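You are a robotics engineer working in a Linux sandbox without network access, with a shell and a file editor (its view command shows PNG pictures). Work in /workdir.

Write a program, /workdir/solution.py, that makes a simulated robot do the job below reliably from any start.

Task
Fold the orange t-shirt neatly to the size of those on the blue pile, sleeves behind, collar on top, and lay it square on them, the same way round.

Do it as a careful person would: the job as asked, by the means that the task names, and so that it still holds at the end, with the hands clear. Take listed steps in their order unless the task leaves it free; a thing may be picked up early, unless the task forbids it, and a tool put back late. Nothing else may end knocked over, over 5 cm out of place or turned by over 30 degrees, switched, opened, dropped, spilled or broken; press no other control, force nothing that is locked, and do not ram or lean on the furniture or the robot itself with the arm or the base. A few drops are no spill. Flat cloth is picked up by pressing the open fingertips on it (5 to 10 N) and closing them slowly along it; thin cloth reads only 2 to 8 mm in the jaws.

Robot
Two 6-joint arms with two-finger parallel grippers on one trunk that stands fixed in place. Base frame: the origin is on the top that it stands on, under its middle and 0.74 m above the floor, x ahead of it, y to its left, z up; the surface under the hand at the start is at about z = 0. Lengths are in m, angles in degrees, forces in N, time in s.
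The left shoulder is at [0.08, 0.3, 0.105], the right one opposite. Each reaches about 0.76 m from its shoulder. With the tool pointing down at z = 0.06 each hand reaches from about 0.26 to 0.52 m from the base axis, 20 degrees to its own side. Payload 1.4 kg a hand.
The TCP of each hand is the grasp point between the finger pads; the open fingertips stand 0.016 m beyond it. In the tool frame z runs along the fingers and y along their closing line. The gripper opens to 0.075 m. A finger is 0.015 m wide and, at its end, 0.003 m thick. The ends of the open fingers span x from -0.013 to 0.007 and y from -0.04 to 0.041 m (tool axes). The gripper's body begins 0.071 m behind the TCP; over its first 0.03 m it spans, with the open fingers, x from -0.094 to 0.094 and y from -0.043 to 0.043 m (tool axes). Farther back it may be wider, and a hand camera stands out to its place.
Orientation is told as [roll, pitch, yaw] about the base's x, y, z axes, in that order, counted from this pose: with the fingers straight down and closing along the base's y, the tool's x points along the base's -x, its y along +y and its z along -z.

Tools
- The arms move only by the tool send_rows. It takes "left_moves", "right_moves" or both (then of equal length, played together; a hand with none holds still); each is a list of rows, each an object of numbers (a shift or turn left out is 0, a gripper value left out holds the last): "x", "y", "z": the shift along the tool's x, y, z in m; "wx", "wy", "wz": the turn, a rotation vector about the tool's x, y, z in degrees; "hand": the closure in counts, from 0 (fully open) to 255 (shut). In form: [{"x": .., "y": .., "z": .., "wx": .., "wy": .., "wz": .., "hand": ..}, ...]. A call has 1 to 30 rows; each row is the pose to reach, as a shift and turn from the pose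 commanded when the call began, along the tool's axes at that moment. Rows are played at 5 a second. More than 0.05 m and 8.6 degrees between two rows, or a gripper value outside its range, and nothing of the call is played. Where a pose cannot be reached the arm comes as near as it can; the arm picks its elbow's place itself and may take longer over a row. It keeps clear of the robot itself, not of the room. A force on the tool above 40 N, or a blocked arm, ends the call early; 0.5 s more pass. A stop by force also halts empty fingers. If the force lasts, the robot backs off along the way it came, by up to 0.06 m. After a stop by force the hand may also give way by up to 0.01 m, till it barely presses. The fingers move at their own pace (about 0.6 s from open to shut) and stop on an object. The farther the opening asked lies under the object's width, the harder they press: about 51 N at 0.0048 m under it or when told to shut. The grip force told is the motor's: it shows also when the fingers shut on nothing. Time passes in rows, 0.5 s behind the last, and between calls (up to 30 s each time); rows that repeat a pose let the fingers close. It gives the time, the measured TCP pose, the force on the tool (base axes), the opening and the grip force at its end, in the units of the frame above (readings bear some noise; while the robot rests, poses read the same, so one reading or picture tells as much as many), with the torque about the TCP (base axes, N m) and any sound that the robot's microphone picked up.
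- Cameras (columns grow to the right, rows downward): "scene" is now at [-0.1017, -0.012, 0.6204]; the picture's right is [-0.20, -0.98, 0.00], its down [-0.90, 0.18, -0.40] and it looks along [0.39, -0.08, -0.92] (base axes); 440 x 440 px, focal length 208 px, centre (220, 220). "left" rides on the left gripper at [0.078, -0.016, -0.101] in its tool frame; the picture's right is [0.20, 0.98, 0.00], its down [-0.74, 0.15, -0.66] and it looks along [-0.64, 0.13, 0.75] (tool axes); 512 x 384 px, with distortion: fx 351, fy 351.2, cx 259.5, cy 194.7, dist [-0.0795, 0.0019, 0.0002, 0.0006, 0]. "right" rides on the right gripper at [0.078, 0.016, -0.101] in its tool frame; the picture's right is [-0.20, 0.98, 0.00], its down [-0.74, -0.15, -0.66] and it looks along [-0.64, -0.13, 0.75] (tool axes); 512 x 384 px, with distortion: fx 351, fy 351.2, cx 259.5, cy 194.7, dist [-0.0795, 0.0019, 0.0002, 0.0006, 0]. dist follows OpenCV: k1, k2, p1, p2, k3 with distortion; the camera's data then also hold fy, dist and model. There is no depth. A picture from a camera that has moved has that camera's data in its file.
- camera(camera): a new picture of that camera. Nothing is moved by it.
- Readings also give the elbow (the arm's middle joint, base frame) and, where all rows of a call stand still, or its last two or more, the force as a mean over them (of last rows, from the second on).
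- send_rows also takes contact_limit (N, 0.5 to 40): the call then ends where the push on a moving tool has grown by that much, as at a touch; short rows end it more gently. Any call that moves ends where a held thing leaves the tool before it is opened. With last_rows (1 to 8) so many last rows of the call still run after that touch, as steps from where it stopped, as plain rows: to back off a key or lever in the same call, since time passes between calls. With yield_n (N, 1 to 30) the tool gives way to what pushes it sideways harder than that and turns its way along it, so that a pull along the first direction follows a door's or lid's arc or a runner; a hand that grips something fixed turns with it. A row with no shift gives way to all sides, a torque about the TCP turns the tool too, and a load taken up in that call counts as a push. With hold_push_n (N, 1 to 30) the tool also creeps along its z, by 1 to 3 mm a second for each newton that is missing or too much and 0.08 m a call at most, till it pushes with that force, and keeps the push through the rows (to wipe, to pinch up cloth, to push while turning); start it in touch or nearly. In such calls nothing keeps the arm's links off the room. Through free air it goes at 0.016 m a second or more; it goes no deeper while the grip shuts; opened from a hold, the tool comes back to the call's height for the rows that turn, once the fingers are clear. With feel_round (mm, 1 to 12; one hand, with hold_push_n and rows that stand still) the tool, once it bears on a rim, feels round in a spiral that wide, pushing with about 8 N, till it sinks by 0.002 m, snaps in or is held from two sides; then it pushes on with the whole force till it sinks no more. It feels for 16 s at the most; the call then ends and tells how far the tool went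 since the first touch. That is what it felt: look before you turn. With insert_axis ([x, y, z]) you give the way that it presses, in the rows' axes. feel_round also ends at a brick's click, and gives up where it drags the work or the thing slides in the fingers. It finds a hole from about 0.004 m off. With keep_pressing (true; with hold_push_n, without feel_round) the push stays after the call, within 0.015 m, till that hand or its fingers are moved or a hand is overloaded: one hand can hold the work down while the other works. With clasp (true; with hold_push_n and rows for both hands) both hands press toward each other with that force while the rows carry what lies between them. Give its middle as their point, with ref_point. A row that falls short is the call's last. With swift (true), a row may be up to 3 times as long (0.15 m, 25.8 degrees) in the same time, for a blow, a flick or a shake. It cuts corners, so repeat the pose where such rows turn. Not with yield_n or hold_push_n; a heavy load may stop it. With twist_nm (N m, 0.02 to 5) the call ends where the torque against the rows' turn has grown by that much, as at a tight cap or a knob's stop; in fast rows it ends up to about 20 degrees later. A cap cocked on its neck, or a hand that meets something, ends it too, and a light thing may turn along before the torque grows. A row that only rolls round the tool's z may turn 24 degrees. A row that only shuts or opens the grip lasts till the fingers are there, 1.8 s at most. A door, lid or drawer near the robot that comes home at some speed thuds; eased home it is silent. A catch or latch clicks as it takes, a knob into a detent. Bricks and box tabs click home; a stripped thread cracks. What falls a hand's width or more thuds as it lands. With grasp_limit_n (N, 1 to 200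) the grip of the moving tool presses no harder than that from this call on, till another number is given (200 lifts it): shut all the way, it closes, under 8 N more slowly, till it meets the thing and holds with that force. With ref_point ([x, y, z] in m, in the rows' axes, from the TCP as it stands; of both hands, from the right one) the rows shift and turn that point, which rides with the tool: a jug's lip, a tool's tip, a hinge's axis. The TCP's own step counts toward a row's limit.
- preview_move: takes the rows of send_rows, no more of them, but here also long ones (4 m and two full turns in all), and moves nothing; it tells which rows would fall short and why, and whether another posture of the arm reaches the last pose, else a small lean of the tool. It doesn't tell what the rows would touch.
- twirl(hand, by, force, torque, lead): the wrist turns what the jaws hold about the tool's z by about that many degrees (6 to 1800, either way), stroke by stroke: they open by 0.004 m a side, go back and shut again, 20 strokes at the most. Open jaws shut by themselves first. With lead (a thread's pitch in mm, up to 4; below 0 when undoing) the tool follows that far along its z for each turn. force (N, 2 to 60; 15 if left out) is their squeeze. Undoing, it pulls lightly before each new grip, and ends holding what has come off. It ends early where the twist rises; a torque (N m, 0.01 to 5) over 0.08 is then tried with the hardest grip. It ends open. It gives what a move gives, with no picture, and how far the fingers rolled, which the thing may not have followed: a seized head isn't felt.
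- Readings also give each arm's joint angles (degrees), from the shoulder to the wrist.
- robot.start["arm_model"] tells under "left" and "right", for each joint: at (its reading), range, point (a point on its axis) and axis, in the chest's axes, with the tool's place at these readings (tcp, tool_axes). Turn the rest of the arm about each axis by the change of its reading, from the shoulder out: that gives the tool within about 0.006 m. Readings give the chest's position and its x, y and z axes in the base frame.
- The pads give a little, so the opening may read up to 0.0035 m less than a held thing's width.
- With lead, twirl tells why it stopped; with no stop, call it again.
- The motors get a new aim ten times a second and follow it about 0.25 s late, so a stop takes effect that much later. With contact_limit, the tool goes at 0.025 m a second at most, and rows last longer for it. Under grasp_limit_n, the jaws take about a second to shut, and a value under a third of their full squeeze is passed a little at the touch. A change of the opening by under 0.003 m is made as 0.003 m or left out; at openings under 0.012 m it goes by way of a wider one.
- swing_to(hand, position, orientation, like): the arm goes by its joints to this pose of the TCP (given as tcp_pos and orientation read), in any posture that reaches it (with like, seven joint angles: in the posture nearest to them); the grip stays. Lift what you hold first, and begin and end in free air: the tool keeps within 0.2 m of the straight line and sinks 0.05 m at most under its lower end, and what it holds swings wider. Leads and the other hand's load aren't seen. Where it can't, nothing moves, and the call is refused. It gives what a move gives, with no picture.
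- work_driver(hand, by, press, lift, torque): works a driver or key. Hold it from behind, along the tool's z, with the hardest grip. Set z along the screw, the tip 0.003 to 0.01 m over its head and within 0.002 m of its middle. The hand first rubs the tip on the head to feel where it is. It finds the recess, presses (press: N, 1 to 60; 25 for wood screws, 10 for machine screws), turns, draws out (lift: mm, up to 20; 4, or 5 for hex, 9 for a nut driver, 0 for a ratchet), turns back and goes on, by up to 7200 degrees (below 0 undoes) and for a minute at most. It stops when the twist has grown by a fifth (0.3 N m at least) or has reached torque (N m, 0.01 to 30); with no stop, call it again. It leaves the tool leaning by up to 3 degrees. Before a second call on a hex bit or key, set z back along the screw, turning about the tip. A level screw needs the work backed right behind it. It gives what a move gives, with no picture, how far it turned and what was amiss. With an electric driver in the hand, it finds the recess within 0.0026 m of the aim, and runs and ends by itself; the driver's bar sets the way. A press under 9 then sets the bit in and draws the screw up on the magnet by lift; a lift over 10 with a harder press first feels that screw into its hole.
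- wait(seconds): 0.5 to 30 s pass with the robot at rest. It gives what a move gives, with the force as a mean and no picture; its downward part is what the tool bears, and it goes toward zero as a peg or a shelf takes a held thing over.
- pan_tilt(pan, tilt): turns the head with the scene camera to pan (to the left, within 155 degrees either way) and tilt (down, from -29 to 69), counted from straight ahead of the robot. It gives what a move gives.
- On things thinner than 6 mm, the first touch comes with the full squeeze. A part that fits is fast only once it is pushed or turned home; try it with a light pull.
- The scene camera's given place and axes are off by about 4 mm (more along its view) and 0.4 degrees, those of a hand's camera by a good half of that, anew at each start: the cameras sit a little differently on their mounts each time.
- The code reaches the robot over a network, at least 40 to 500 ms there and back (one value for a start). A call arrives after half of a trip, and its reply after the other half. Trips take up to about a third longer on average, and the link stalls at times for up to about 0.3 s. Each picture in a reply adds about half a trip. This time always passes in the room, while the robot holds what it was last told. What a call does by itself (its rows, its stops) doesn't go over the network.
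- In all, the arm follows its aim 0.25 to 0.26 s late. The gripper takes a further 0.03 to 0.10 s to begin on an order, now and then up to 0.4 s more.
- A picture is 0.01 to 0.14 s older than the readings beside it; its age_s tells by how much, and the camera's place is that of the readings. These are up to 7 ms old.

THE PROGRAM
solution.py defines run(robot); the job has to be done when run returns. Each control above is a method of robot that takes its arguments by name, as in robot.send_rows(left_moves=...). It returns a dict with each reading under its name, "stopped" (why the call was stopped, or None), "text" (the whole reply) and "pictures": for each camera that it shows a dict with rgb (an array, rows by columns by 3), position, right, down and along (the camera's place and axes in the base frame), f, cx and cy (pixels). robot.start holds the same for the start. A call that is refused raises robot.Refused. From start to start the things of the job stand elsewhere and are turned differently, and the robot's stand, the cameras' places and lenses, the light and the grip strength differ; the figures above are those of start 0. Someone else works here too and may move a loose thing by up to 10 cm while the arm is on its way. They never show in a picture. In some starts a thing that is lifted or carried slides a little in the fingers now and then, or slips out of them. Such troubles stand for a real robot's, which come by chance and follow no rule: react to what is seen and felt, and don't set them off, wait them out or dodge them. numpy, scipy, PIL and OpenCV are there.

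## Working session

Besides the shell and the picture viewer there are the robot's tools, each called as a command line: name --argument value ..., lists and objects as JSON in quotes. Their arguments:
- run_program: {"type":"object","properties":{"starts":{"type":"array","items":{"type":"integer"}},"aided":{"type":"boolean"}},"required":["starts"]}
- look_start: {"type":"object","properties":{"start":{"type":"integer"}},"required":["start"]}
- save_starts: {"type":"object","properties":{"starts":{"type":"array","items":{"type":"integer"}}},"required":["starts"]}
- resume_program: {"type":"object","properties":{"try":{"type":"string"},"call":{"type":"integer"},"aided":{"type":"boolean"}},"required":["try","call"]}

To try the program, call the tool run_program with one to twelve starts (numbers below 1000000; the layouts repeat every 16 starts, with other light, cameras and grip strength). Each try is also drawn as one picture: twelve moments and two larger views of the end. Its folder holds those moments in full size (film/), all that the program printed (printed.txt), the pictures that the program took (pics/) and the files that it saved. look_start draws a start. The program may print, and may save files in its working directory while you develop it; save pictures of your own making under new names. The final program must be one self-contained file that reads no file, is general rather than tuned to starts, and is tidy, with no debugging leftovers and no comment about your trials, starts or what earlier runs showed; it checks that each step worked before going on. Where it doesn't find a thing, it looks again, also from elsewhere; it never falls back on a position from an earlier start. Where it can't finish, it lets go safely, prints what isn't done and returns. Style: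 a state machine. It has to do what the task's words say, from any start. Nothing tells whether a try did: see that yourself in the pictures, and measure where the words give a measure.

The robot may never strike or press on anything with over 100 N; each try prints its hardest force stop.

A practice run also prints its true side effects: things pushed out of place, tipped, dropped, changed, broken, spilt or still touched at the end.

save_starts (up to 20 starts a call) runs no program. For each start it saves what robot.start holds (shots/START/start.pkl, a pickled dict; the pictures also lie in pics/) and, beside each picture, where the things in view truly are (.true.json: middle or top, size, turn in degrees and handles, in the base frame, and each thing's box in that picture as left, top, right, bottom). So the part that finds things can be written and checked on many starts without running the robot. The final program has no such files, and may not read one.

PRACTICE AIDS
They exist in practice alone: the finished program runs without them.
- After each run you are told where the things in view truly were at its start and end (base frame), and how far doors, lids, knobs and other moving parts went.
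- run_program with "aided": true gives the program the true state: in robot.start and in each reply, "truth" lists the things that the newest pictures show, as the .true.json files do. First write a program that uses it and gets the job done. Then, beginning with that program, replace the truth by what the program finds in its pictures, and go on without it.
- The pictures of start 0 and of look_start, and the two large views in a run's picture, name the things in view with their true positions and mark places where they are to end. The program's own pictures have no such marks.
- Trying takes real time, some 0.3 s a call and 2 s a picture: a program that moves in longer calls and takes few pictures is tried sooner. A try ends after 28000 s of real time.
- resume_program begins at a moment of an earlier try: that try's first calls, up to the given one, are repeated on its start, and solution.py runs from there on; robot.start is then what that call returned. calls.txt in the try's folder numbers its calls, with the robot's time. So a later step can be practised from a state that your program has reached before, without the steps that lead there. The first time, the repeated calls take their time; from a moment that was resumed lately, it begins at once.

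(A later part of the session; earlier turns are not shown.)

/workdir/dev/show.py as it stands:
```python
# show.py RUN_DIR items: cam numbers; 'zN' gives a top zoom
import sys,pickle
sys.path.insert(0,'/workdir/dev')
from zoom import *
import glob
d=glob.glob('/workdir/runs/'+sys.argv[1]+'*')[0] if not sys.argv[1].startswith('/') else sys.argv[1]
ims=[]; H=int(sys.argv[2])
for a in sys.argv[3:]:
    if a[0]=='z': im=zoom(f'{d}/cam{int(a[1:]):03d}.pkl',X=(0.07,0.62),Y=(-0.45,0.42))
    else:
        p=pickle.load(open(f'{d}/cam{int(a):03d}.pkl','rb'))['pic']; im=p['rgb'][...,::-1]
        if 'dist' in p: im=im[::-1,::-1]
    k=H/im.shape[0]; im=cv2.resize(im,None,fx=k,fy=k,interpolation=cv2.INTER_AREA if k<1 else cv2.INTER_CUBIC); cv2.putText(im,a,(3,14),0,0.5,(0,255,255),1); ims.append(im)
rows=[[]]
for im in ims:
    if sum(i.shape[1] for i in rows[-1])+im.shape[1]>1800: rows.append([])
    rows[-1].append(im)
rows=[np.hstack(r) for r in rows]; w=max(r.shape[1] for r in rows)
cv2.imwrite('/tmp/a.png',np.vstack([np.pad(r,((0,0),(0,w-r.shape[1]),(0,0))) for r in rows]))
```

```bash
cd /workdir && cat src/b_see.py && cat dev/dbg.py && cat dev/mk.sh && cat dev/last.sh
```

```text
# ---------------------------------------------------------------- seeing

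CELL = 0.002                                # the top view's grid
MAP_X, MAP_Y = 0.8, 0.6                     # its far and left borders
MAP_SHAPE = (420, 600)


def to_cell(xy):
    """Column and row of the top view."""
    xy = np.asarray(xy, float)
    return np.stack([MAP_Y - xy[..., 1], MAP_X - xy[..., 0]], -1) / CELL


def from_cell(cell):
    cell = np.asarray(cell, float)
    return np.stack([MAP_X - cell[..., 1] * CELL, MAP_Y - cell[..., 0] * CELL], -1)


MAP_XY = from_cell(np.stack(np.meshgrid(np.arange(MAP_SHAPE[1]), np.arange(MAP_SHAPE[0])), -1))


def project(picture, points):
    ray = points - picture["position"]
    depth = np.maximum(ray @ picture["along"], 1e-3)
    x, y = ray @ picture["right"] / depth, ray @ picture["down"] / depth
    if "dist" in picture:
        r2 = np.minimum(x * x + y * y, 2.0)
        bulge = 1 + picture["dist"][0] * r2 + picture["dist"][1] * r2 * r2
        x, y = x * bulge, y * bulge
    return np.stack([picture["cx"] + picture["f"] * x, picture["cy"] + picture.get("fy", picture["f"]) * y], -1)


def top_view(picture, height):
    """The picture as a map of the level plane at that height."""
    pixels = project(picture, np.dstack([MAP_XY, np.full(MAP_SHAPE, height)])) - 0.5
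    return cv2.remap(np.ascontiguousarray(picture["rgb"]), pixels.astype(np.float32), None, cv2.INTER_CUBIC)


def disc(radius):
    return cv2.getStructuringElement(cv2.MORPH_ELLIPSE, (2 * radius + 1, 2 * radius + 1))


def largest_patch(mask):
    count, labels, stats, _ = cv2.connectedComponentsWithStats(mask.astype(np.uint8))
    if count < 2:
        return np.zeros(mask.shape, bool)
    return labels == 1 + stats[1:, cv2.CC_STAT_AREA].argmax()


def orange_patch(view):
    r, g, b = np.moveaxis(view.astype(np.float32), -1, 0)
    orange = (r - b > 0.42 * r) & (r - g > 0.27 * r) & (r > 35)
    return ndimage.binary_fill_holes(largest_patch(cv2.morphologyEx(orange.astype(np.uint8), cv2.MORPH_CLOSE, disc(2))))


def blue_patch(view):
    r, g, b = np.moveaxis(view.astype(np.float32), -1, 0)
    blue = (b - r > 0.4 * b) & (b > 50)
    return ndimage.binary_fill_holes(largest_patch(cv2.morphologyEx(blue.astype(np.uint8), cv2.MORPH_OPEN, disc(2))))


def far_edge(view):
    """How far ahead the table ends."""
    bright = view.max(-1)[:, np.abs(MAP_XY[0, :, 1]) < 0.2].astype(np.float32)
    profile = np.percentile(bright, 70, axis=1)
    x = MAP_XY[:, 0, 0]
    dark = (profile < 0.55 * np.median(profile[(x > 0.15) & (x < 0.45)])) & (x > 0.4)
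    return min(0.7, x[dark].min()) if dark.any() else 0.7


def sample(grid, xy):
    cell = np.round(to_cell(xy)).astype(int)
    return grid[cell[..., 1].clip(0, MAP_SHAPE[0] - 1), cell[..., 0].clip(0, MAP_SHAPE[1] - 1)]


def signed_distance(mask):
    """Distance to the mask's border in m, positive inside."""
    inside = cv2.distanceTransform(mask.astype(np.uint8), cv2.DIST_L2, 5)
    outside = cv2.distanceTransform((~mask).astype(np.uint8), cv2.DIST_L2, 5)
    return (inside - outside + np.where(mask, -0.5, 0.5)) * CELL
import os,time,pickle,warnings,traceback,json
warnings.simplefilter('ignore')
START=int(''.join(ch for ch in os.getcwd().split('start')[-1].split('_')[0] if ch.isdigit()) or 0) if 'start' in os.getcwd() else -1
class Spy:
    def __init__(s,r): s.r=r; s.start=r.start; s.n=0; s.log=open('log.txt','w'); s.truth=r.start.get('truth'); s.t0=time.time(); s.clock=0
    def note(s,*a): print('#%d t%.0f'%(s.n,s.clock),*a,file=s.log,flush=True)
    def __getattr__(s,name):
        def f(**k):
            s.n+=1
            try: r=getattr(s.r,name)(**k)
            except Exception as e:
                print(s.n,name,'REFUSED',e,file=s.log,flush=True); raise
            s.clock=r.get('clock',s.clock)
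            if r.get('truth') is not None: s.truth=r['truth']
            msg=''
            if 'left_tcp_pos' in r:
                for h in ('left','right'):
                    if h+'_moves' in k or k.get('hand')==h: msg+=' %s %s F%s w%.4f g%.0f'%(h[0].upper(),r[h+'_tcp_pos'],r[h+'_ft_force'],r[h+'_gripper_width'],r[h+'_grip_force'])
                if name=='send_rows': msg+=' n=%d'%len(k.get('left_moves') or k.get('right_moves'))
            if r.get('stopped'): msg+=' STOP '+str(r['stopped'])
            if name=='send_rows':
                extra=[l for l in r['text'].split('\n') if not l.startswith(('left_','right_','chest','clock','head pan','left joints allow','right joints allow'))]
                if extra: msg+=' | '+' | '.join(extra)
            if name=='camera':
                pickle.dump({'pic':r['pictures'][k['camera']],'truth':r.get('truth')},open('cam%03d.pkl'%s.n,'wb'))
                msg+=' '+k['camera']
                for t in r.get('truth') or []:
                    if 'orange' in t['name']: msg+=' oc %s neck %s open %s top %s'%(t.get('own_corners'),t.get('neck'),t.get('lies_open'),t.get('top_z'))
            print('  %d %s t%.1f w%.0f%s'%(s.n,name,s.clock,time.time()-s.t0,msg),file=s.log,flush=True)
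            return r
        return f
    def tee(s):
        t=[x for x in s.truth or [] if 'orange' in x['name']]
        return t[0] if t else None
def save_top(spy,view,tag,pts=(),lines=(),truth=True):
    im=np.ascontiguousarray(view[...,::-1]).copy()
    t=spy.tee() if truth else None
    if t and 'own_corners' in t:
        for p,c,l in zip(t['own_corners']+[t['neck']],[(0,255,0)]*2+[(255,255,0)]*2+[(255,0,255)],'01234'):
            cv2.circle(im,tuple(int(v) for v in to_cell(np.array(p[:2]))),3,c,-1)
    for p in pts: cv2.drawMarker(im,tuple(int(v) for v in to_cell(np.array(p[:2]))),(0,0,255),cv2.MARKER_CROSS,9,1)
    for l in lines: cv2.polylines(im,[to_cell(np.array(l)[:,:2]).round().astype(np.int32)],False,(255,255,255),1)
    cv2.imwrite('t%03d_%s.jpg'%(spy.n,tag),im[50:410,50:550],[cv2.IMWRITE_JPEG_QUALITY,92])
#!/bin/bash
cd /workdir; cat src/*.py dev/dbg.py "$@" > solution.py; python3 -c "import ast;ast.parse(open('solution.py').read())"; date
#!/bin/bash
# last.sh height items... : log digest and pictures of the newest run ('all' = every picture)
cd /workdir; d=$(ls -d runs/* | tail -1); echo $d $(tail -n 1 $d/calls.txt | cut -c1-30)
grep -E "^#|STOP|REFUSED|\| [a-z]|Trouble" $d/log.txt | sed 's/F\[[^]]*\]//g' | cut -c1-260
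grep -E "g[1-9]" $d/log.txt | sed -E 's/^ *([0-9]+) .* t[0-9.]+ w[0-9]+/\1/; s/F?\[[^]]*\]//g; s/ +/ /g' | tr '\n' ';' | cut -c1-700; echo
h=$1; shift; f=$(ls $d/cam*.pkl | sed 's/.*cam0*\([0-9]*\).pkl/\1/'); items=""
for n in $f; do if grep -q "^  $((n-1)) send_rows.*L \[0.29.*R \[0.29" $d/log.txt; then items="$items z$n"; else items="$items $n"; fi; done
python3 dev/show.py $(pwd)/$d $h ${@:-$items}
```

```bash
cd /workdir && cat dev/common.py
```

```text
PARK={s:(at([0.30,ARM_BASE[s][1]*1.1],0.22),tool_frame(0.,np.radians(25))) for s in SIDES}
def radial(side,xy,tilt=0.):
    return tool_frame(heading(np.asarray(xy[:2])-ARM_BASE[side]),np.radians(tilt))
def park(H):
    H.follow({s:[(*PARK[s],None)] for s in SIDES},step=0.1,swift=True)
def look(H):
    pic=H.robot.camera(camera='scene')['pictures']['scene']; return top_view(pic,0.008)
def best_frame(side,xy,close,z=0.0,slack=25):
    "close: closing direction angle"
    dev,flip,tilt=np.meshgrid(np.radians(np.arange(-slack,slack+1,5)),[-1,1],np.radians(np.arange(-45,61,5)),indexing='ij')
    yaw=(close+dev+flip*np.pi/2).ravel(); F=tool_frame(yaw,tilt.ravel())
    j,ok,e,w=solve_arm(side,at(xy,z),F)
    ok&=solve_arm(side,at(xy,z+0.05),F)[1]
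    cost=np.abs(tilt.ravel())+np.abs(dev.ravel())*0.8+0.3*np.abs(j[:,5])+np.where(ok,0,100)
    i=cost.argmin(); return cost[i],F[i]
def pinch(H,G,opening=0.045,z=-0.008):
    H.follow({s:[(at(xy,0.10),F,opening)] for s,(xy,F) in G.items()},step=0.1,swift=True)
    H.follow({s:[(at(xy,0.04),F,None),(at(xy,z+0.012),F,None),(at(xy,z),F,None),(at(xy,z),F,None)] for s,(xy,F) in G.items()})
    H.follow({s:[(at(xy,z+dz),F,o) for dz,o in ((0.001,opening*.7),(0.002,opening*.4),(0.003,opening*.15),(0.005,0),(0.008,0),(0.012,0))] for s,(xy,F) in G.items()})
def plan_line(free,side,L=0.52):
    rng=np.random.default_rng(0); n=6000
    A=rng.uniform([0.1,-0.4],[0.6,0.4],(n,2)); th=rng.uniform(-np.pi,np.pi,n); B=A+L*direction(th).T
    cl=np.min([sample(free,A+(B-A)*t) for t in np.linspace(0,1,7)],0)
    rB=np.linalg.norm(B-ARM_BASE[side],axis=1); rA=np.linalg.norm(A-ARM_BASE[side],axis=1)
    rA2=np.minimum(*[np.linalg.norm(A-ARM_BASE[s],axis=1) for s in SIDES])
    cost=-np.minimum(cl,0.1)*5+3*np.maximum(0,rB-0.42)+5*np.maximum(0,0.2-rB)+3*np.maximum(0,rA2-0.42)+5*np.maximum(0,0.2-rA2)+np.maximum(0,rA-0.5)+3*np.maximum(0,0.25-rA)
    i=cost.argmin(); return A[i],B[i]
def hang_and_lay(H,side,free):
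    A,B=plan_line(free,side)
    out=A-ARM_BASE[side]; top=ARM_BASE[side]+unit(out)*np.clip(np.linalg.norm(out),0.28,0.45)
    p=H.tip(side)
    H.follow({side:[(at(p,0.12),None,None)]})
    if H.width(side)<0.0005: H.robot.note('EMPTY')
    F=radial(side,top,105)
    H.follow({side:[(at(top,0.64),F,None)]},step=0.07,swift=True)
    H.follow({side:[(at(top,z),F,None) for z in (0.52,0.64,0.52,0.64,0.64,0.64)]},step=0.14,swift=True)
    H.robot.camera(camera='scene')
    H.follow({side:[(at(top+(B-top)*0.1,0.5),radial(side,top,90),None),(at(top+(B-top)*0.8,0.1),radial(side,B,15),None),(at(B,0.02),radial(side,B,0),None)]},step=0.06,swift=True)
    H.follow({side:[(at(B,0.02),None,0.05),(at(B,0.02),None,0.05),(at(B,0.03),None,0.05),(at(B,0.12),None,0.05)]})
    return A,B
def resync(robot):
    robot=Spy(robot)
    robot.start=robot.wait(seconds=0.5)
    H=Hands(robot)
    for s in SIDES: H.swing(s,*PARK[s])
    return robot,H
TILTS=np.radians(np.arange(-40,66,5))
def frames_for(side,stations,slack=15,flips=(-1,1)):
    "stations: [(xy,close)], same flip and deviation for all"
    best=None
    for flip in flips:
        for dev in np.radians(np.arange(-slack,slack+1,5)):
            cost=abs(dev); Fs=[]
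            for xy,close in stations:
                F=tool_frame(close+dev+flip*np.pi/2,TILTS); ok=True
                for z in (0.06,0.0):
                    j,o,e,w=solve_arm(side,at(xy,z),F); ok=ok&o&(room_to_body(side,at(xy,z),F,e)>0.02)
                c=np.abs(TILTS)+0.1*j[:,5]**4/2+np.where(ok,0,100); i=c.argmin(); cost+=c[i]; Fs.append(F[i])
            if best is None or cost<best[0]: best=(cost,Fs)
    return best
def descr(F): return 'yaw%.0f tilt%.0f'%(np.degrees(heading(F[:2,1])-np.pi/2),np.degrees(np.arcsin(F[2,0]*-1)))
A=np.array
def fold(H,moves,rise=0.75,zend=0.012,opening=0.04,slack=20,lead=0.0):
    "moves: side->(pick,place)"
    F={}
    for s,(p,q) in moves.items():
        c=heading(q-p); cost,F[s]=frames_for(s,[(p,c),(q,c)],slack=slack); H.robot.note(s,cost,[descr(f) for f in F[s]])
    pinch(H,{s:(p,F[s][0]) for s,(p,q) in moves.items()},opening)
    paths={}
    for s,(p,q) in moves.items():
        r=np.linalg.norm(q-p)/2
        paths[s]=[(at(p+(q-p)*(1-np.cos(a))/2,zend*a/np.pi+rise*r*np.sin(a)),F[s][0] if a<1.5 else F[s][1],None) for a in np.radians([25,55,90,125,155,180])]
    H.follow(paths,step=0.035)
    H.robot.camera(camera='scene')
    H.follow({s:[(at(q,zend),None,0.02),(at(q+unit(q-p)*0.012,zend+0.008),None,0.03),(at(q+unit(q-p)*0.02,zend+0.04),None,0.03),(at(q+unit(q-p)*0.02,0.1),None,None)] for s,(p,q) in moves.items()})
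def turned(axis,angle): return Rotation.from_rotvec(unit(axis)*angle).as_matrix()
def peek(H,side,target,dist=0.2,elev=35):
    "move that hand so that its camera looks at the target, take a picture"
    cam=A([0.078,0.016*(1 if side=='right' else -1),-0.101]); along=A([-0.64,0.13*(-1 if side=='right' else 1),0.75])
    az=heading(target[:2]-ARM_BASE[side]); best=None
    for yaw in az+np.radians([0,-15,15,-30,30,-45,45]):
        F=tool_frame(yaw,np.radians(50-elev)); al=F@along
        tip=target-al*dist-F@cam+F[:,2]*0.016
        tip=tip+[0,0,max(0,0.06-tip[2])]
        if usable(side,tip,F): break
    H.follow({side:[(tip,F,0.075)]},step=0.08,swift=True)
    H.robot.camera(camera=side)
def edge_fold(H,s,edge,inward,width,bite=0.02,lean=55,rise=0.03,zend=0.014,allow=0.012,spy=None,slack=10,out=0.012):
    "edge: point on the cloth's edge; the fold line lies width inside it"
    op=bite+out; c=heading(inward); n=at(inward,0); axis=np.cross([0,0,1],n)
    held=edge+inward*bite; reach=2*(width-bite)-allow; q=held+inward*reach
    best=None
    for flip in (-1,1):
      for dev in np.radians(np.arange(-slack,slack+1,5)):
        F=tool_frame(c+dev+flip*np.pi/2,TILTS); G=turned(axis,np.radians(lean))@F
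        ok=usable(s,at(held-inward*op/2,0),F)&usable(s,at(held,0.06),F)&usable(s,at(q,zend),G)
        cost=np.abs(TILTS)+abs(dev)+np.where(ok,0,100)+0.05*solve_arm(s,at(held,0),F)[0][:,5]**4; i=cost.argmin()
        if best is None or cost[i]<best[0]: best=(cost[i],F[i])
    F=best[1]; H.robot.note('fold',s,best[0],descr(F))
    p=held-inward*op/2; z=-0.008
    H.follow({s:[(at(p,0.08),F,op)]},step=0.1,swift=True)
    H.follow({s:[(at(p,0.035),F,None),(at(p,z+0.012),F,None),(at(p,z),F,None),(at(p,z),F,None)]})
    H.follow({s:[(at(held-inward*o*op/2,z+dz),F,o*op) for dz,o in ((0.001,.7),(0.002,.4),(0.003,.15),(0.005,0),(0.008,0),(0.012,0))]})
    if spy: spy(at(held,0.01))
    path=[]
    for a in np.radians([30,60,90,120,150,180]):
        path.append((at(held+inward*reach*(1-np.cos(a))/2,zend*a/np.pi+rise*np.sin(a)+0.004*(1-a/np.pi)),turned(axis,np.radians(lean)*min(1,a/2.6))@F,None))
    H.follow({s:path},step=0.03)
    if spy: spy(at(q,0.01))
    G=path[-1][1]; back=-G[:,2]; Q=at(q,zend)
    H.follow({s:[(Q+[0,0,0.002],G,0.012),(Q+back*0.01+[0,0,0.002],G,0.014),(Q+back*0.035,G,0.014),(Q+back*0.06+[0,0,0.03],G,0.014)]})
    if spy: spy(at(q,0.01))
def pinch2(H,G,bite=0.022,out=0.012,z=-0.008):
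    "G: side->(edge point, inward dir, frame). The inner finger stays where it lands."
    op=bite+out
    held={s:e+n*bite for s,(e,n,F) in G.items()}
    H.follow({s:[(at(held[s]-n*op/2,0.08),F,op)] for s,(e,n,F) in G.items()},step=0.1,swift=True)
    H.follow({s:[(at(held[s]-n*op/2,zz),F,None) for zz in (0.035,z+0.012,z,z)] for s,(e,n,F) in G.items()})
    H.follow({s:[(at(held[s]-n*o*op/2,z+dz),F,o*op) for dz,o in ((0.0007,.7),(0.0014,.4),(0.002,.15),(0.003,0),(0.004,0),(0.005,0),(0.008,0),(0.012,0))] for s,(e,n,F) in G.items()})
    return held
def let_go(H,sides,gap=0.014):
    P={s:H.aim[s] for s in sides}
    H.follow({s:[(Q+[0,0,0.002],G,gap),(Q-G[:,2]*0.01+[0,0,0.002],G,gap),(Q-G[:,2]*0.035,G,gap),(Q-G[:,2]*0.06+[0,0,0.03],G,gap)] for s,(Q,G) in P.items()})
def xframe(side,pitch,tilt=0.,flip=1):
    "closing along x, fingers pitched outward"
    return turned([0,-1,0],np.radians(pitch))@tool_frame(flip*np.pi/2,np.radians(tilt*flip))
def resync_here(robot):
    robot=Spy(robot)
    robot.start=robot.wait(seconds=0.5)
    H=Hands(robot)
    for s in SIDES:
        H.swing(s,*H.measured(s)); H.opening[s]=0. if robot.start[s+'_grip_force']>5 else H.width(s)
    return robot,H
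FL={'left':-1,'right':1}
def side_lay(H,sleeve,yc,xf,fold=True,x0=0.57,D=0.285,FL=FL,shake=True):
    robot=H.robot
    Y={'left':yc+D/2,'right':yc-D/2}; L={s:0.125 if s==sleeve else 0.042 for s in SIDES}
    def pose(s,x,z,ang,pitch):
        a=np.radians(ang); return (A([x+L[s]*np.cos(a),Y[s],z+L[s]*np.sin(a)]),xframe(s,pitch,0,FL[s]),None)
    H.follow({s:[(at(H.tip(s),0.1),None,None),pose(s,0.42,0.39,90,60)] for s in SIDES})
    if shake: H.follow({s:[pose(s,0.42,z,90,60) for z in (0.3,0.39,0.3,0.39,0.39,0.39)] for s in SIDES},step=0.14,swift=True)
    robot.camera(camera='scene')
    H.follow({s:[pose(s,x0,0.35,90,70),pose(s,x0-0.02,0.31,95,65),pose(s,xf+0.1,0.1,115,20),pose(s,xf,0.025,115,5)] for s in SIDES})
    H.follow({s:[pose(s,xf+0.004,0.008,90,0),pose(s,xf+0.008,0.008,50,-10),pose(s,xf+0.008,0.01,20,-20),pose(s,xf+0.008,0.012,2,-30)] for s in SIDES},step=0.03)
    let_go(H,SIDES)
    park(H); return look(H)
def true_sides(robot):
    c=A(robot.tee()['own_corners'])[:,:2]
    return sorted([(c[0],c[3]),(c[1],c[2])],key=lambda p:p[0][0]+p[1][0])
def grab_side(H,hem,slv,view,inward):
    "snap the points to the silhouette and pinch"
    m=orange_patch(view); sd=signed_distance(m); along=unit(hem-slv); G={}
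    pts={'hem':hem-along*0.012,'slv':slv+along*0.005}
    hands=dict(zip(SIDES,sorted(pts,key=lambda k:-pts[k][1])))
    for s,k in hands.items():
        n=inward if k=='hem' else unit(inward+0.3*along)
        ts=np.arange(-0.04,0.05,0.001); line=pts[k]+ts[:,None]*n; ins=sample(m,line); e=line[ins.argmax()]
        fr=frames_for(s,[(e+n*0.01,heading(n))],slack=15,flips=(FL[s]*(1 if inward[0]>0 else -1),)); H.robot.note(s,k,e,fr[0],descr(fr[1][0]))
        G[s]=(e,n,fr[1][0])
    return pinch2(H,G),[s for s in SIDES if hands[s]=='slv'][0]
def grasp_options(side,xy,close,slack=20,flips=(-1,1),z=0.0):
    dev,flip,tilt=(g.ravel() for g in np.meshgrid(np.radians(np.arange(-slack,slack+1,10)),flips,np.radians(np.arange(-40,61,10)),indexing='ij'))
    F=tool_frame(close+dev+flip*np.pi/2,tilt); ok=usable(side,at(xy,z),F)&usable(side,at(xy,z+0.04),F)
    j=solve_arm(side,at(xy,z),F)[0]
    cost=np.abs(tilt)+np.abs(dev)+0.03*j[:,5]**4
    return F[ok],cost[ok]
def choose2(H,T,slack=20,flips={}):
    "T: side->(xy,close); a hand not in T stays"
    O={s:grasp_options(s,*T[s],slack,flips.get(s,(-1,1))) if s in T else (H.aim[s][1][None],np.zeros(1)) for s in SIDES}
    tips={s:at(T[s][0],0.03) if s in T else H.tip(s) for s in SIDES}
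    nl,nr=len(O['left'][1]),len(O['right'][1])
    if not nl*nr: raise Trouble('no grasp')
    i,j=(g.ravel() for g in np.meshgrid(range(nl),range(nr)))
    room=room_between_arms({'left':(np.tile(tips['left'],(len(i),1)),O['left'][0][i]),'right':(np.tile(tips['right'],(len(i),1)),O['right'][0][j])})
    c=O['left'][1][i]+O['right'][1][j]+60*np.maximum(0,0.04-room); k=c.argmin()
    R={'left':O['left'][0][i[k]],'right':O['right'][0][j[k]]}; H.robot.note('choose',{s:descr(R[s]) for s in T},'room %.3f'%room[k])
    return {s:R[s] for s in T}
def rail(H,Y,frames,pts,**k):
    "both hands along the same x,z track; pts: (x,z,pitch)"
    H.follow({s:[(A([x,Y[s],z])+frames[s][1],turned([0,-1,0],np.radians(p))@frames[s][0],None) for x,z,p in pts] for s in SIDES},**k)
def pinch3(H,G,op=0.035,z=-0.008):
    "symmetric pinch, G: side->(xy,frame)"
    H.follow({s:[(at(p,0.08),F,op)] for s,(p,F) in G.items()},step=0.1,swift=True)
    H.follow({s:[(at(p,zz),F,None) for zz in (0.035,z+0.012,z,z)] for s,(p,F) in G.items()})
    H.follow({s:[(at(p,z+dz),F,o*op) for dz,o in ((0.001,.7),(0.002,.4),(0.003,.15),(0.004,0),(0.005,0),(0.006,0),(0.009,0),(0.013,0))] for s,(p,F) in G.items()})
```

```bash
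cd /workdir && for f in dev/exp1.py dev/exp5.py dev/exp6.py dev/exp7.py dev/fake.py dev/show.py dev/crop.py; do echo "=== $f"; cat $f; done
```

```text
=== dev/exp1.py
PARK={s:(at([0.30,ARM_BASE[s][1]*1.1],0.22),tool_frame(0.,np.radians(25))) for s in SIDES}
def radial(side,xy,tilt=0.):
    return tool_frame(heading(np.asarray(xy[:2])-ARM_BASE[side]),np.radians(tilt))
def park(H):
    H.follow({s:[(*PARK[s],None)] for s in SIDES},step=0.1,swift=True)
def look(H):
    pic=H.robot.camera(camera='scene')['pictures']['scene']; return top_view(pic,0.008)
def best_frame(side,xy,close,z=0.0,slack=25):
    "close: closing direction angle"
    dev,flip,tilt=np.meshgrid(np.radians(np.arange(-slack,slack+1,5)),[-1,1],np.radians(np.arange(-45,61,5)),indexing='ij')
    yaw=(close+dev+flip*np.pi/2).ravel(); F=tool_frame(yaw,tilt.ravel())
    j,ok,e,w=solve_arm(side,at(xy,z),F)
    ok&=solve_arm(side,at(xy,z+0.05),F)[1]
    cost=np.abs(tilt.ravel())+np.abs(dev.ravel())*0.8+0.3*np.abs(j[:,5])+np.where(ok,0,100)
    i=cost.argmin(); return cost[i],F[i]
def pinch(H,G,opening=0.045,z=-0.008):
    H.follow({s:[(at(xy,0.10),F,opening)] for s,(xy,F) in G.items()},step=0.1,swift=True)
    H.follow({s:[(at(xy,0.04),F,None),(at(xy,z+0.012),F,None),(at(xy,z),F,None),(at(xy,z),F,None)] for s,(xy,F) in G.items()})
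    H.follow({s:[(at(xy,z+dz),F,o) for dz,o in ((0.001,opening*.7),(0.002,opening*.4),(0.003,opening*.15),(0.005,0),(0.008,0),(0.012,0))] for s,(xy,F) in G.items()})
def plan_line(free,side,L=0.52):
    rng=np.random.default_rng(0); n=6000
    A=rng.uniform([0.1,-0.4],[0.6,0.4],(n,2)); th=rng.uniform(-np.pi,np.pi,n); B=A+L*direction(th).T
    cl=np.min([sample(free,A+(B-A)*t) for t in np.linspace(0,1,7)],0)
    rB=np.linalg.norm(B-ARM_BASE[side],axis=1); rA=np.linalg.norm(A-ARM_BASE[side],axis=1)
    rA2=np.minimum(*[np.linalg.norm(A-ARM_BASE[s],axis=1) for s in SIDES])
    cost=-np.minimum(cl,0.1)*5+3*np.maximum(0,rB-0.42)+5*np.maximum(0,0.2-rB)+3*np.maximum(0,rA2-0.42)+5*np.maximum(0,0.2-rA2)+np.maximum(0,rA-0.5)+3*np.maximum(0,0.25-rA)
    i=cost.argmin(); return A[i],B[i]
def hang_and_lay(H,side,free):
    A,B=plan_line(free,side)
    out=A-ARM_BASE[side]; top=ARM_BASE[side]+unit(out)*np.clip(np.linalg.norm(out),0.28,0.45)
    p=H.tip(side)
    H.follow({side:[(at(p,0.12),None,None)]})
    if H.width(side)<0.0005: H.robot.note('EMPTY')
    F=radial(side,top,105)
    H.follow({side:[(at(top,0.64),F,None)]},step=0.07,swift=True)
    H.follow({side:[(at(top,z),F,None) for z in (0.52,0.64,0.52,0.64,0.64,0.64)]},step=0.14,swift=True)
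    H.robot.camera(camera='scene')
    H.follow({side:[(at(top+(B-top)*0.1,0.5),radial(side,top,90),None),(at(top+(B-top)*0.8,0.1),radial(side,B,15),None),(at(B,0.02),radial(side,B,0),None)]},step=0.06,swift=True)
    H.follow({side:[(at(B,0.02),None,0.05),(at(B,0.02),None,0.05),(at(B,0.03),None,0.05),(at(B,0.12),None,0.05)]})
    return A,B
def run(robot):
    robot=Spy(robot); H=Hands(robot)
    try:
        robot.pan_tilt(pan=0,tilt=55)
        for s in SIDES: H.swing(s,*PARK[s])
        v=look(H); xe=far_edge(v); pile=blue_patch(v)
        X,Y=MAP_XY[...,0],MAP_XY[...,1]
        table=(X<xe)&(X>0.07)&(np.abs(Y)<0.42)&~((X<0.12)&(np.abs(Y)>0.19))
        free=signed_distance(table&~pile)
        m=orange_patch(v); c=MAP_XY[m].mean(0); save_top(robot,v,'heap',[c])
        side='left' if c[1]>0 else 'right'; F=radial(side,c)
        H.follow({side:[(at(c,0.12),F,0.045),(at(c,0.05),F,0.045)]})
        H.follow({side:[(at(c,0.05),F,0)]},hold=1)
        for k in range(3):
            A,B=hang_and_lay(H,side,free)
            park(H); v=look(H); m=orange_patch(v); P=MAP_XY[m]
            d=np.linalg.norm(P-B,axis=1); tip=P[d.argmax()]
            near=P[np.linalg.norm(P-tip,axis=1)<0.05].mean(0); u=unit(near-tip)
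            g=tip+u*0.012
            if k<2:
                opts={s:best_frame(s,g,heading(u)+(np.pi/2 if START%2 else 0)) for s in SIDES}
                side=min(SIDES,key=lambda s:opts[s][0]+np.linalg.norm(g-ARM_BASE[s]))
                save_top(robot,v,'line',[g],[[A,B]])
                pinch(H,{side:(g,opts[side][1])},0.04)
        tip2=P[np.linalg.norm(P-tip,axis=1).argmax()]; u2=unit(P[np.linalg.norm(P-tip2,axis=1)<0.05].mean(0)-tip2); g2=tip2+u2*0.012
        save_top(robot,v,'line',[g,g2],[[A,B]])
        ends=sorted([(g,u),(g2,u2)],key=lambda e:-e[0][1])
        pinch(H,{s:(e[0],best_frame(s,e[0],heading(e[1])+np.pi/2,slack=90)[1]) for s,e in zip(SIDES,ends)},0.04)
        D=np.linalg.norm(g-g2); robot.note('D',D)
        H.follow({s:[(at(H.tip(s),0.1),None,None)] for s in SIDES})
        sg={'left':1,'right':-1}
        H.follow({s:[(np.array([0.42,sg[s]*D/2,0.4]),tool_frame(-sg[s]*0.5,1.1),None)] for s in SIDES})
        H.follow({s:[(np.array([0.42,sg[s]*D/2,z]),None,None) for z in (0.3,0.42,0.3,0.42,0.42,0.42)] for s in SIDES},step=0.14,swift=True)
        robot.camera(camera='scene')
        H.follow({s:[(np.array([0.46,sg[s]*D/2,0.28]),None,None),(np.array([0.22,sg[s]*D/2,0.06]),tool_frame(-sg[s]*0.3,0.),None),(np.array([0.19,sg[s]*D/2,0.05]),None,None)] for s in SIDES})
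        H.follow({s:[(H.tip(s),None,0.05)]*3+[(at(H.tip(s),0.13),None,None)] for s in SIDES})
        park(H); v=look(H); save_top(robot,v,'diag')
    except Exception as e:
        robot.note('EXC',traceback.format_exc()); print('EXC',e)
=== dev/exp5.py
def run(robot):
    robot,H=resync(robot)
    try:
        O=A([0.214,-0.102]); a=direction(np.radians(7)); l=left_of(a)
        peek(H,'left',A([0.47,-0.2,0.01]),dist=0.5,elev=20)
        edge_fold(H,'right',A([0.47,-0.231]),l,0.062,lean=50,spy=lambda p:robot.camera(camera='left'))
        H.follow({'right':[(*PARK['right'],None)]},step=0.1,swift=True); robot.camera(camera='left')
        park(H); look(H)
    except Exception as e:
        robot.note('EXC',traceback.format_exc()); print('EXC',e)
=== dev/exp6.py
def run(robot):
    robot,H=resync(robot)
    try:
        P={'left':A([0.366,0.0]),'right':A([0.378,-0.362])}
        F={'left':tool_frame(-np.pi/2,0.),'right':tool_frame(-np.pi/2,0.45)}
        pinch3(H,{s:(P[s],F[s]) for s in SIDES})
        Y={'left':0.015,'right':-0.353}; fr={s:(F[s],A([0,0,0])) for s in SIDES}
        H.follow({s:[(at(H.tip(s),0.1),None,None)] for s in SIDES})
        rail(H,Y,fr,[(0.42,0.39,60)])
        rail(H,Y,fr,[(0.42,z,60) for z in (0.29,0.39,0.29,0.39,0.39)],step=0.14,swift=True)
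        robot.camera(camera='scene')
        rail(H,Y,fr,[(0.56,0.35,65),(0.54,0.31,60),(0.28,0.08,10),(0.21,0.02,0),(0.2,0.005,-10)])
        let_go(H,SIDES,0.02)
        park(H); look(H)
    except Exception as e:
        robot.note('EXC',traceback.format_exc()); print('EXC',e)
=== dev/exp7.py
def probe(H,s,p,F,op,z,tag):
    r=H.robot
    H.follow({s:[(at(p,0.08),F,op)]},step=0.1,swift=True)
    H.follow({s:[(at(p,zz),F,None) for zz in (0.035,z+0.012,z,z)]})
    f=H.reading[s+'_ft_force'][2]; tz=H.measured(s)[0][2]
    r.camera(camera=s)
    os_=np.linspace(op,0,5)[1:]
    H.follow({s:[(at(p,z+0.0006*(i+1)),F,o) for i,o in enumerate(list(os_)+[0,0])]+[(at(p,z+0.012),F,0),(at(p,0.03),F,0),(at(p,0.06),F,0)]})
    r.camera(camera=s)
    r.note(tag,'Fz',f,'tipz %.4f'%tz,'w',H.width(s),'g',H.reading[s+'_grip_force'])
    H.follow({s:[(at(p,0.03),F,0),(at(p,0.01),F,0),(at(p,0.01),F,0.02),(at(p,0.012),F,0.02),(at(p,0.06),F,0.02)]})
def run(robot):
    robot,H=resync(robot)
    try:
        probe(H,'right',A([0.378,-0.362]),tool_frame(-np.pi/2,0.45),0.035,-0.008,'hem across tilt26')
        probe(H,'right',A([0.28,-0.362]),tool_frame(-np.pi/2,0.45),0.045,-0.012,'hem across tilt26 deeper')
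        probe(H,'right',A([0.38,-0.25]),tool_frame(-np.pi/2,0.),0.035,-0.008,'mid')
        probe(H,'right',A([0.33,-0.368]),tool_frame(0.,0.),0.04,-0.008,'hem edge')
    except Exception as e:
        robot.note('EXC',traceback.format_exc()); print('EXC',e)
=== dev/fake.py
# dry run of solution.py against a robot that only follows rows and replays one picture
import sys,os,pickle,numpy as np,runpy
from scipy.spatial.transform import Rotation as Rot
class Fake:
    class Refused(Exception): pass
    def __init__(s,st,pics=None):
        s.start=pickle.load(open(f'/workdir/shots/{st}/start.pkl','rb')); s.r={k:v for k,v in s.start.items() if k!='pictures'}; s.r['text']=''; s.pics=pics
    def pan_tilt(s,**k): return dict(s.r)
    def wait(s,**k): return dict(s.r)
    def swing_to(s,hand,position,orientation): s.r[hand+'_tcp_pos']=position; s.r[hand+'_orientation']=orientation; return dict(s.r)
    def camera(s,camera):
        if s.pics and camera=='scene':
            d=pickle.load(open(s.pics.pop(0) if len(s.pics)>1 else s.pics[0],'rb')); return {'pictures':{camera:d['pic']},'truth':d['truth'],'stopped':None}
        return {'pictures':{camera:s.start['pictures'][camera]},'stopped':None}
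    def send_rows(s,swift=False,**k):
        R0=np.diag([-1.,1,-1]); sc=3 if swift else 1
        for h in ('left','right'):
            rows=k.get(h+'_moves')
            if not rows: continue
            assert len(rows)<=30
            lp=np.zeros(3); lr=Rot.identity()
            for r in rows:
                p=np.array([r[a] for a in 'xyz']); w=Rot.from_rotvec([r['w'+a] for a in 'xyz'],degrees=True)
                assert np.linalg.norm(p-lp)<=0.05*sc and np.degrees((w*lr.inv()).magnitude())<=8.6*sc,(p-lp,np.degrees((w*lr.inv()).magnitude()))
                lp,lr=p,w
            R=Rot.from_euler('xyz',s.r[h+'_orientation'],degrees=True).as_matrix()@R0
            s.r[h+'_tcp_pos']=list((np.array(s.r[h+'_tcp_pos'])+R@lp).round(5)); s.r[h+'_orientation']=list(Rot.from_matrix(R@lr.as_matrix()@R0).as_euler('xyz',degrees=True))
            s.r[h+'_tcp_pos']=[float(v) for v in s.r[h+'_tcp_pos']]
            s.r[h+'_gripper_width']=max(0.003,0.075*(1-rows[-1]['hand']/255)); s.r[h+'_grip_force']=50; n=len(rows)
        s.r['clock']+=0.2*n+0.7
        return dict(s.r)
if __name__=='__main__':
    for st in sys.argv[1:]:
        os.makedirs(f'/tmp/fk_start{st}',exist_ok=True); os.chdir(f'/tmp/fk_start{st}')
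        f=Fake(int(st)); runpy.run_path('/workdir/solution.py')['run'](f); print(st,'clock',round(f.r['clock']))
=== dev/show.py
# show.py RUN_DIR items: cam numbers; 'zN' gives a top zoom
import sys,pickle
sys.path.insert(0,'/workdir/dev')
from zoom import *
import glob
d=glob.glob('/workdir/runs/'+sys.argv[1]+'*')[0] if not sys.argv[1].startswith('/') else sys.argv[1]
ims=[]; H=int(sys.argv[2])
for a in sys.argv[3:]:
    if a[0]=='z': im=zoom(f'{d}/cam{int(a[1:]):03d}.pkl',X=(0.07,0.62),Y=(-0.45,0.42))
    else:
        p=pickle.load(open(f'{d}/cam{int(a):03d}.pkl','rb'))['pic']; im=p['rgb'][...,::-1]
        if 'dist' in p: im=im[::-1,::-1]
    k=H/im.shape[0]; im=cv2.resize(im,None,fx=k,fy=k,interpolation=cv2.INTER_AREA if k<1 else cv2.INTER_CUBIC); cv2.putText(im,a,(3,14),0,0.5,(0,255,255),1); ims.append(im)
rows=[[]]
for im in ims:
    if sum(i.shape[1] for i in rows[-1])+im.shape[1]>1800: rows.append([])
    rows[-1].append(im)
rows=[np.hstack(r) for r in rows]; w=max(r.shape[1] for r in rows)
cv2.imwrite('/tmp/a.png',np.vstack([np.pad(r,((0,0),(0,w-r.shape[1]),(0,0))) for r in rows]))
=== dev/crop.py
# crop.py RUN x y z halfsize out_px cams... : crops round a point
import sys,pickle,glob
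exec(open('/workdir/src/a_arm.py').read()); exec(open('/workdir/src/b_see.py').read())
d=glob.glob('/workdir/runs/'+sys.argv[1]+'*')[0]; P=np.array(list(map(float,sys.argv[2:5]))); h=float(sys.argv[5]); W=int(sys.argv[6]); ims=[]
for a in sys.argv[7:] or [f[-7:-4] for f in sorted(glob.glob(d+'/cam*.pkl'))]:
    r=pickle.load(open(f'{d}/cam{int(a):03d}.pkl','rb')); p=r['pic']; c=project(p,P); k=h*p['f']/((P-p['position'])@p['along']); s=W/2/k
    im=cv2.warpAffine(np.ascontiguousarray(p['rgb'][...,::-1]),np.array([[s,0,W/2-c[0]*s],[0,s,W*0.375-c[1]*s]]),(W,W*3//4),flags=cv2.INTER_CUBIC)
    if 'dist' in p: im=im[::-1,::-1].copy()
    t=[x for x in r['truth'] or [] if 'orange' in x['name']]
    cv2.putText(im,a+(' top %s'%t[0].get('top_z') if t else ''),(3,14),0,0.5,(0,255,255),1); ims.append(im)
n=min(len(ims),1800//W); ims+=[ims[0]*0]*(-len(ims)%n)
cv2.imwrite('/tmp/a.png',np.vstack([np.hstack(ims[i:i+n]) for i in range(0,len(ims),n)]))
```

View /workdir/start0/pics/000_scene.png

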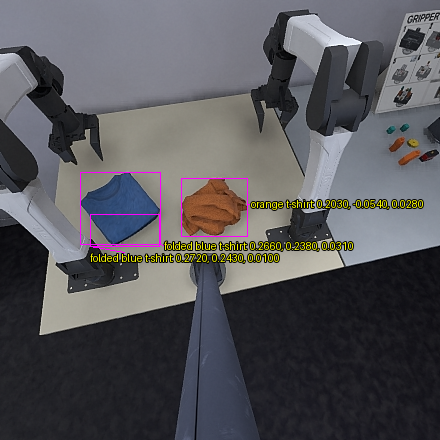

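```bash
cd /workdir && ls runs/019_start11 runs/022_start11 runs/021_start11 && cat runs/019_start11/log.txt | cut -c1-330 | tail -22 && python3 dev/show.py 019 600 z$(ls runs/019_start11/cam*.pkl | tail -1 | sed 's/.*cam0*\([0-9]*\).pkl/\1/')
```

```text
runs/019_start11:
calls.txt
cam010.pkl
cam014.pkl
film
film.png
log.txt
pics
printed.txt
solution.py

runs/021_start11:
calls.txt
cam010.pkl
cam014.pkl
film
film.png
log.txt
pics
printed.txt
solution.py

runs/022_start11:
calls.txt
cam006.pkl
cam008.pkl
film
film.png
log.txt
pics
printed.txt
solution.py
  1 wait t82.8 w5
  2 swing_to t83.6 w8 L [0.291, 0.3304, 0.2339] F[-0.3, 0.3, 0.7] w0.0296 g0
  3 swing_to t84.4 w11 R [0.1914, -0.186, 0.057] F[-0.6, 0.0, -0.4] w0.0029 g50
#3 t84 choose {'left': 'yaw-55 tilt-0'} room 0.169
  4 send_rows t86.3 w17 L [0.4046, 0.0641, 0.0878] F[-0.4, -0.3, -1.0] w0.0407 g0 n=4
  5 send_rows t87.7 w22 L [0.4039, 0.0656, 0.0187] F[5.6, -4.3, 6.7] w0.0407 g0 n=4
  6 send_rows t89.9 w38 L [0.3894, 0.0583, 0.0204] F[1.0, -1.2, 0.9] w0.0021 g47 n=8
#6 t90 -9.99999999999999
  7 send_rows t91.2 w44 L [0.3876, 0.0577, 0.1148] F[-7.0, 5.6, -5.1] w0.0021 g46 R [0.1922, -0.1863, 0.1149] F[0.2, 0.1, -1.6] w0.0029 g50 n=3
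  8 send_rows t94.3 w56 L [0.403, 0.0009, 0.4104] F[-0.1, 0.6, -0.2] w0.0021 g46 R [0.4045, -0.3553, 0.4464] F[3.1, -0.7, 8.6] w0.0029 g50 n=11
  9 send_rows t96.5 w64 L [0.4066, -0.0036, 0.4062] F[0.7, -0.2, -1.7] w0.0021 g47 R [0.4048, -0.3592, 0.448] F[-1.5, 0.7, -4.5] w0.0029 g50 n=5
  10 camera t96.5 w65 scene oc [[0.426, -0.356, 0.418], [0.43, -0.377, 0.139], [0.398, -0.064, 0.038], [0.457, -0.053, 0.347]] neck [0.395, 0.018, 0.287] open 0.15 top 0.432
  11 send_rows t101.0 w85 L [0.1957, -0.004, 0.0248] F[-3.6, 4.3, 0.4] w0.0021 g46 R [0.1956, -0.3574, 0.0498] F[1.6, -1.1, 1.5] w0.0027 g50 n=19
  12 send_rows t102.7 w89 L [0.2007, -0.0014, 0.1059] F[-5.0, 6.6, -4.2] w0.0202 g0 R [0.2006, -0.3597, 0.1388] F[-2.4, -0.4, -3.6] w0.0197 g0 n=5
  13 send_rows t104.1 w90 L [0.2942, 0.3268, 0.2296] F[-1.6, -0.8, -4.2] w0.0202 g0 R [0.2908, -0.3303, 0.2348] F[2.6, 0.5, 4.2] w0.0197 g0 n=4
  14 camera t104.1 w91 scene oc [[0.195, -0.377, 0.011], [0.428, -0.373, 0.002], [0.516, -0.052, 0.001], [0.282, -0.062, 0.005]] neck [0.269, 0.031, 0.002] open 0.8 top 0.03
```

View /tmp/a.png

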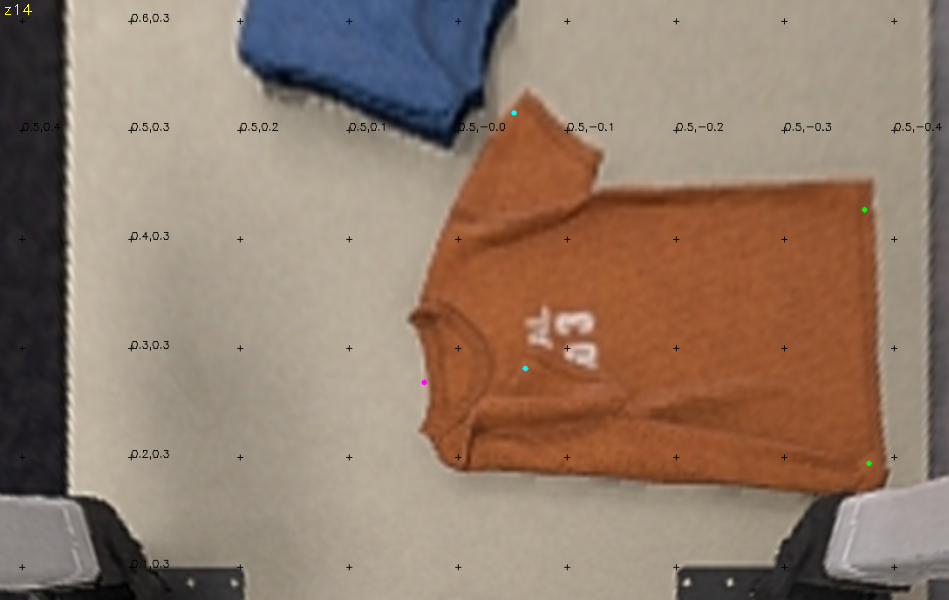

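```bash
cd /workdir && python3 - <<'E'
import cv2,numpy as np,pickle
ims=[]
for s in range(16):
    d=pickle.load(open(f'shots/{s}/start.pkl','rb')); im=d['pictures']['scene']['rgb'][:330,:,::-1].copy()
    cv2.putText(im,str(s),(3,20),0,0.7,(0,255,255),2); ims.append(im)
cv2.imwrite('/tmp/a.png',np.vstack([np.hstack(ims[i:i+4]) for i in range(0,16,4)]))
E
which gcc cc g++ clang tcc; python3 -c "import numba" 
```

```text
which: no gcc in (/usr/local/sbin:/usr/local/bin:/usr/sbin:/usr/bin:/sbin:/bin)
which: no cc in (/usr/local/sbin:/usr/local/bin:/usr/sbin:/usr/bin:/sbin:/bin)
which: no g++ in (/usr/local/sbin:/usr/local/bin:/usr/sbin:/usr/bin:/sbin:/bin)
which: no clang in (/usr/local/sbin:/usr/local/bin:/usr/sbin:/usr/bin:/sbin:/bin)
which: no tcc in (/usr/local/sbin:/usr/local/bin:/usr/sbin:/usr/bin:/sbin:/bin)
Traceback (most recent call last):
  File "<string>", line 1, in <module>
    import numba
ModuleNotFoundError: No module named 'numba'
```

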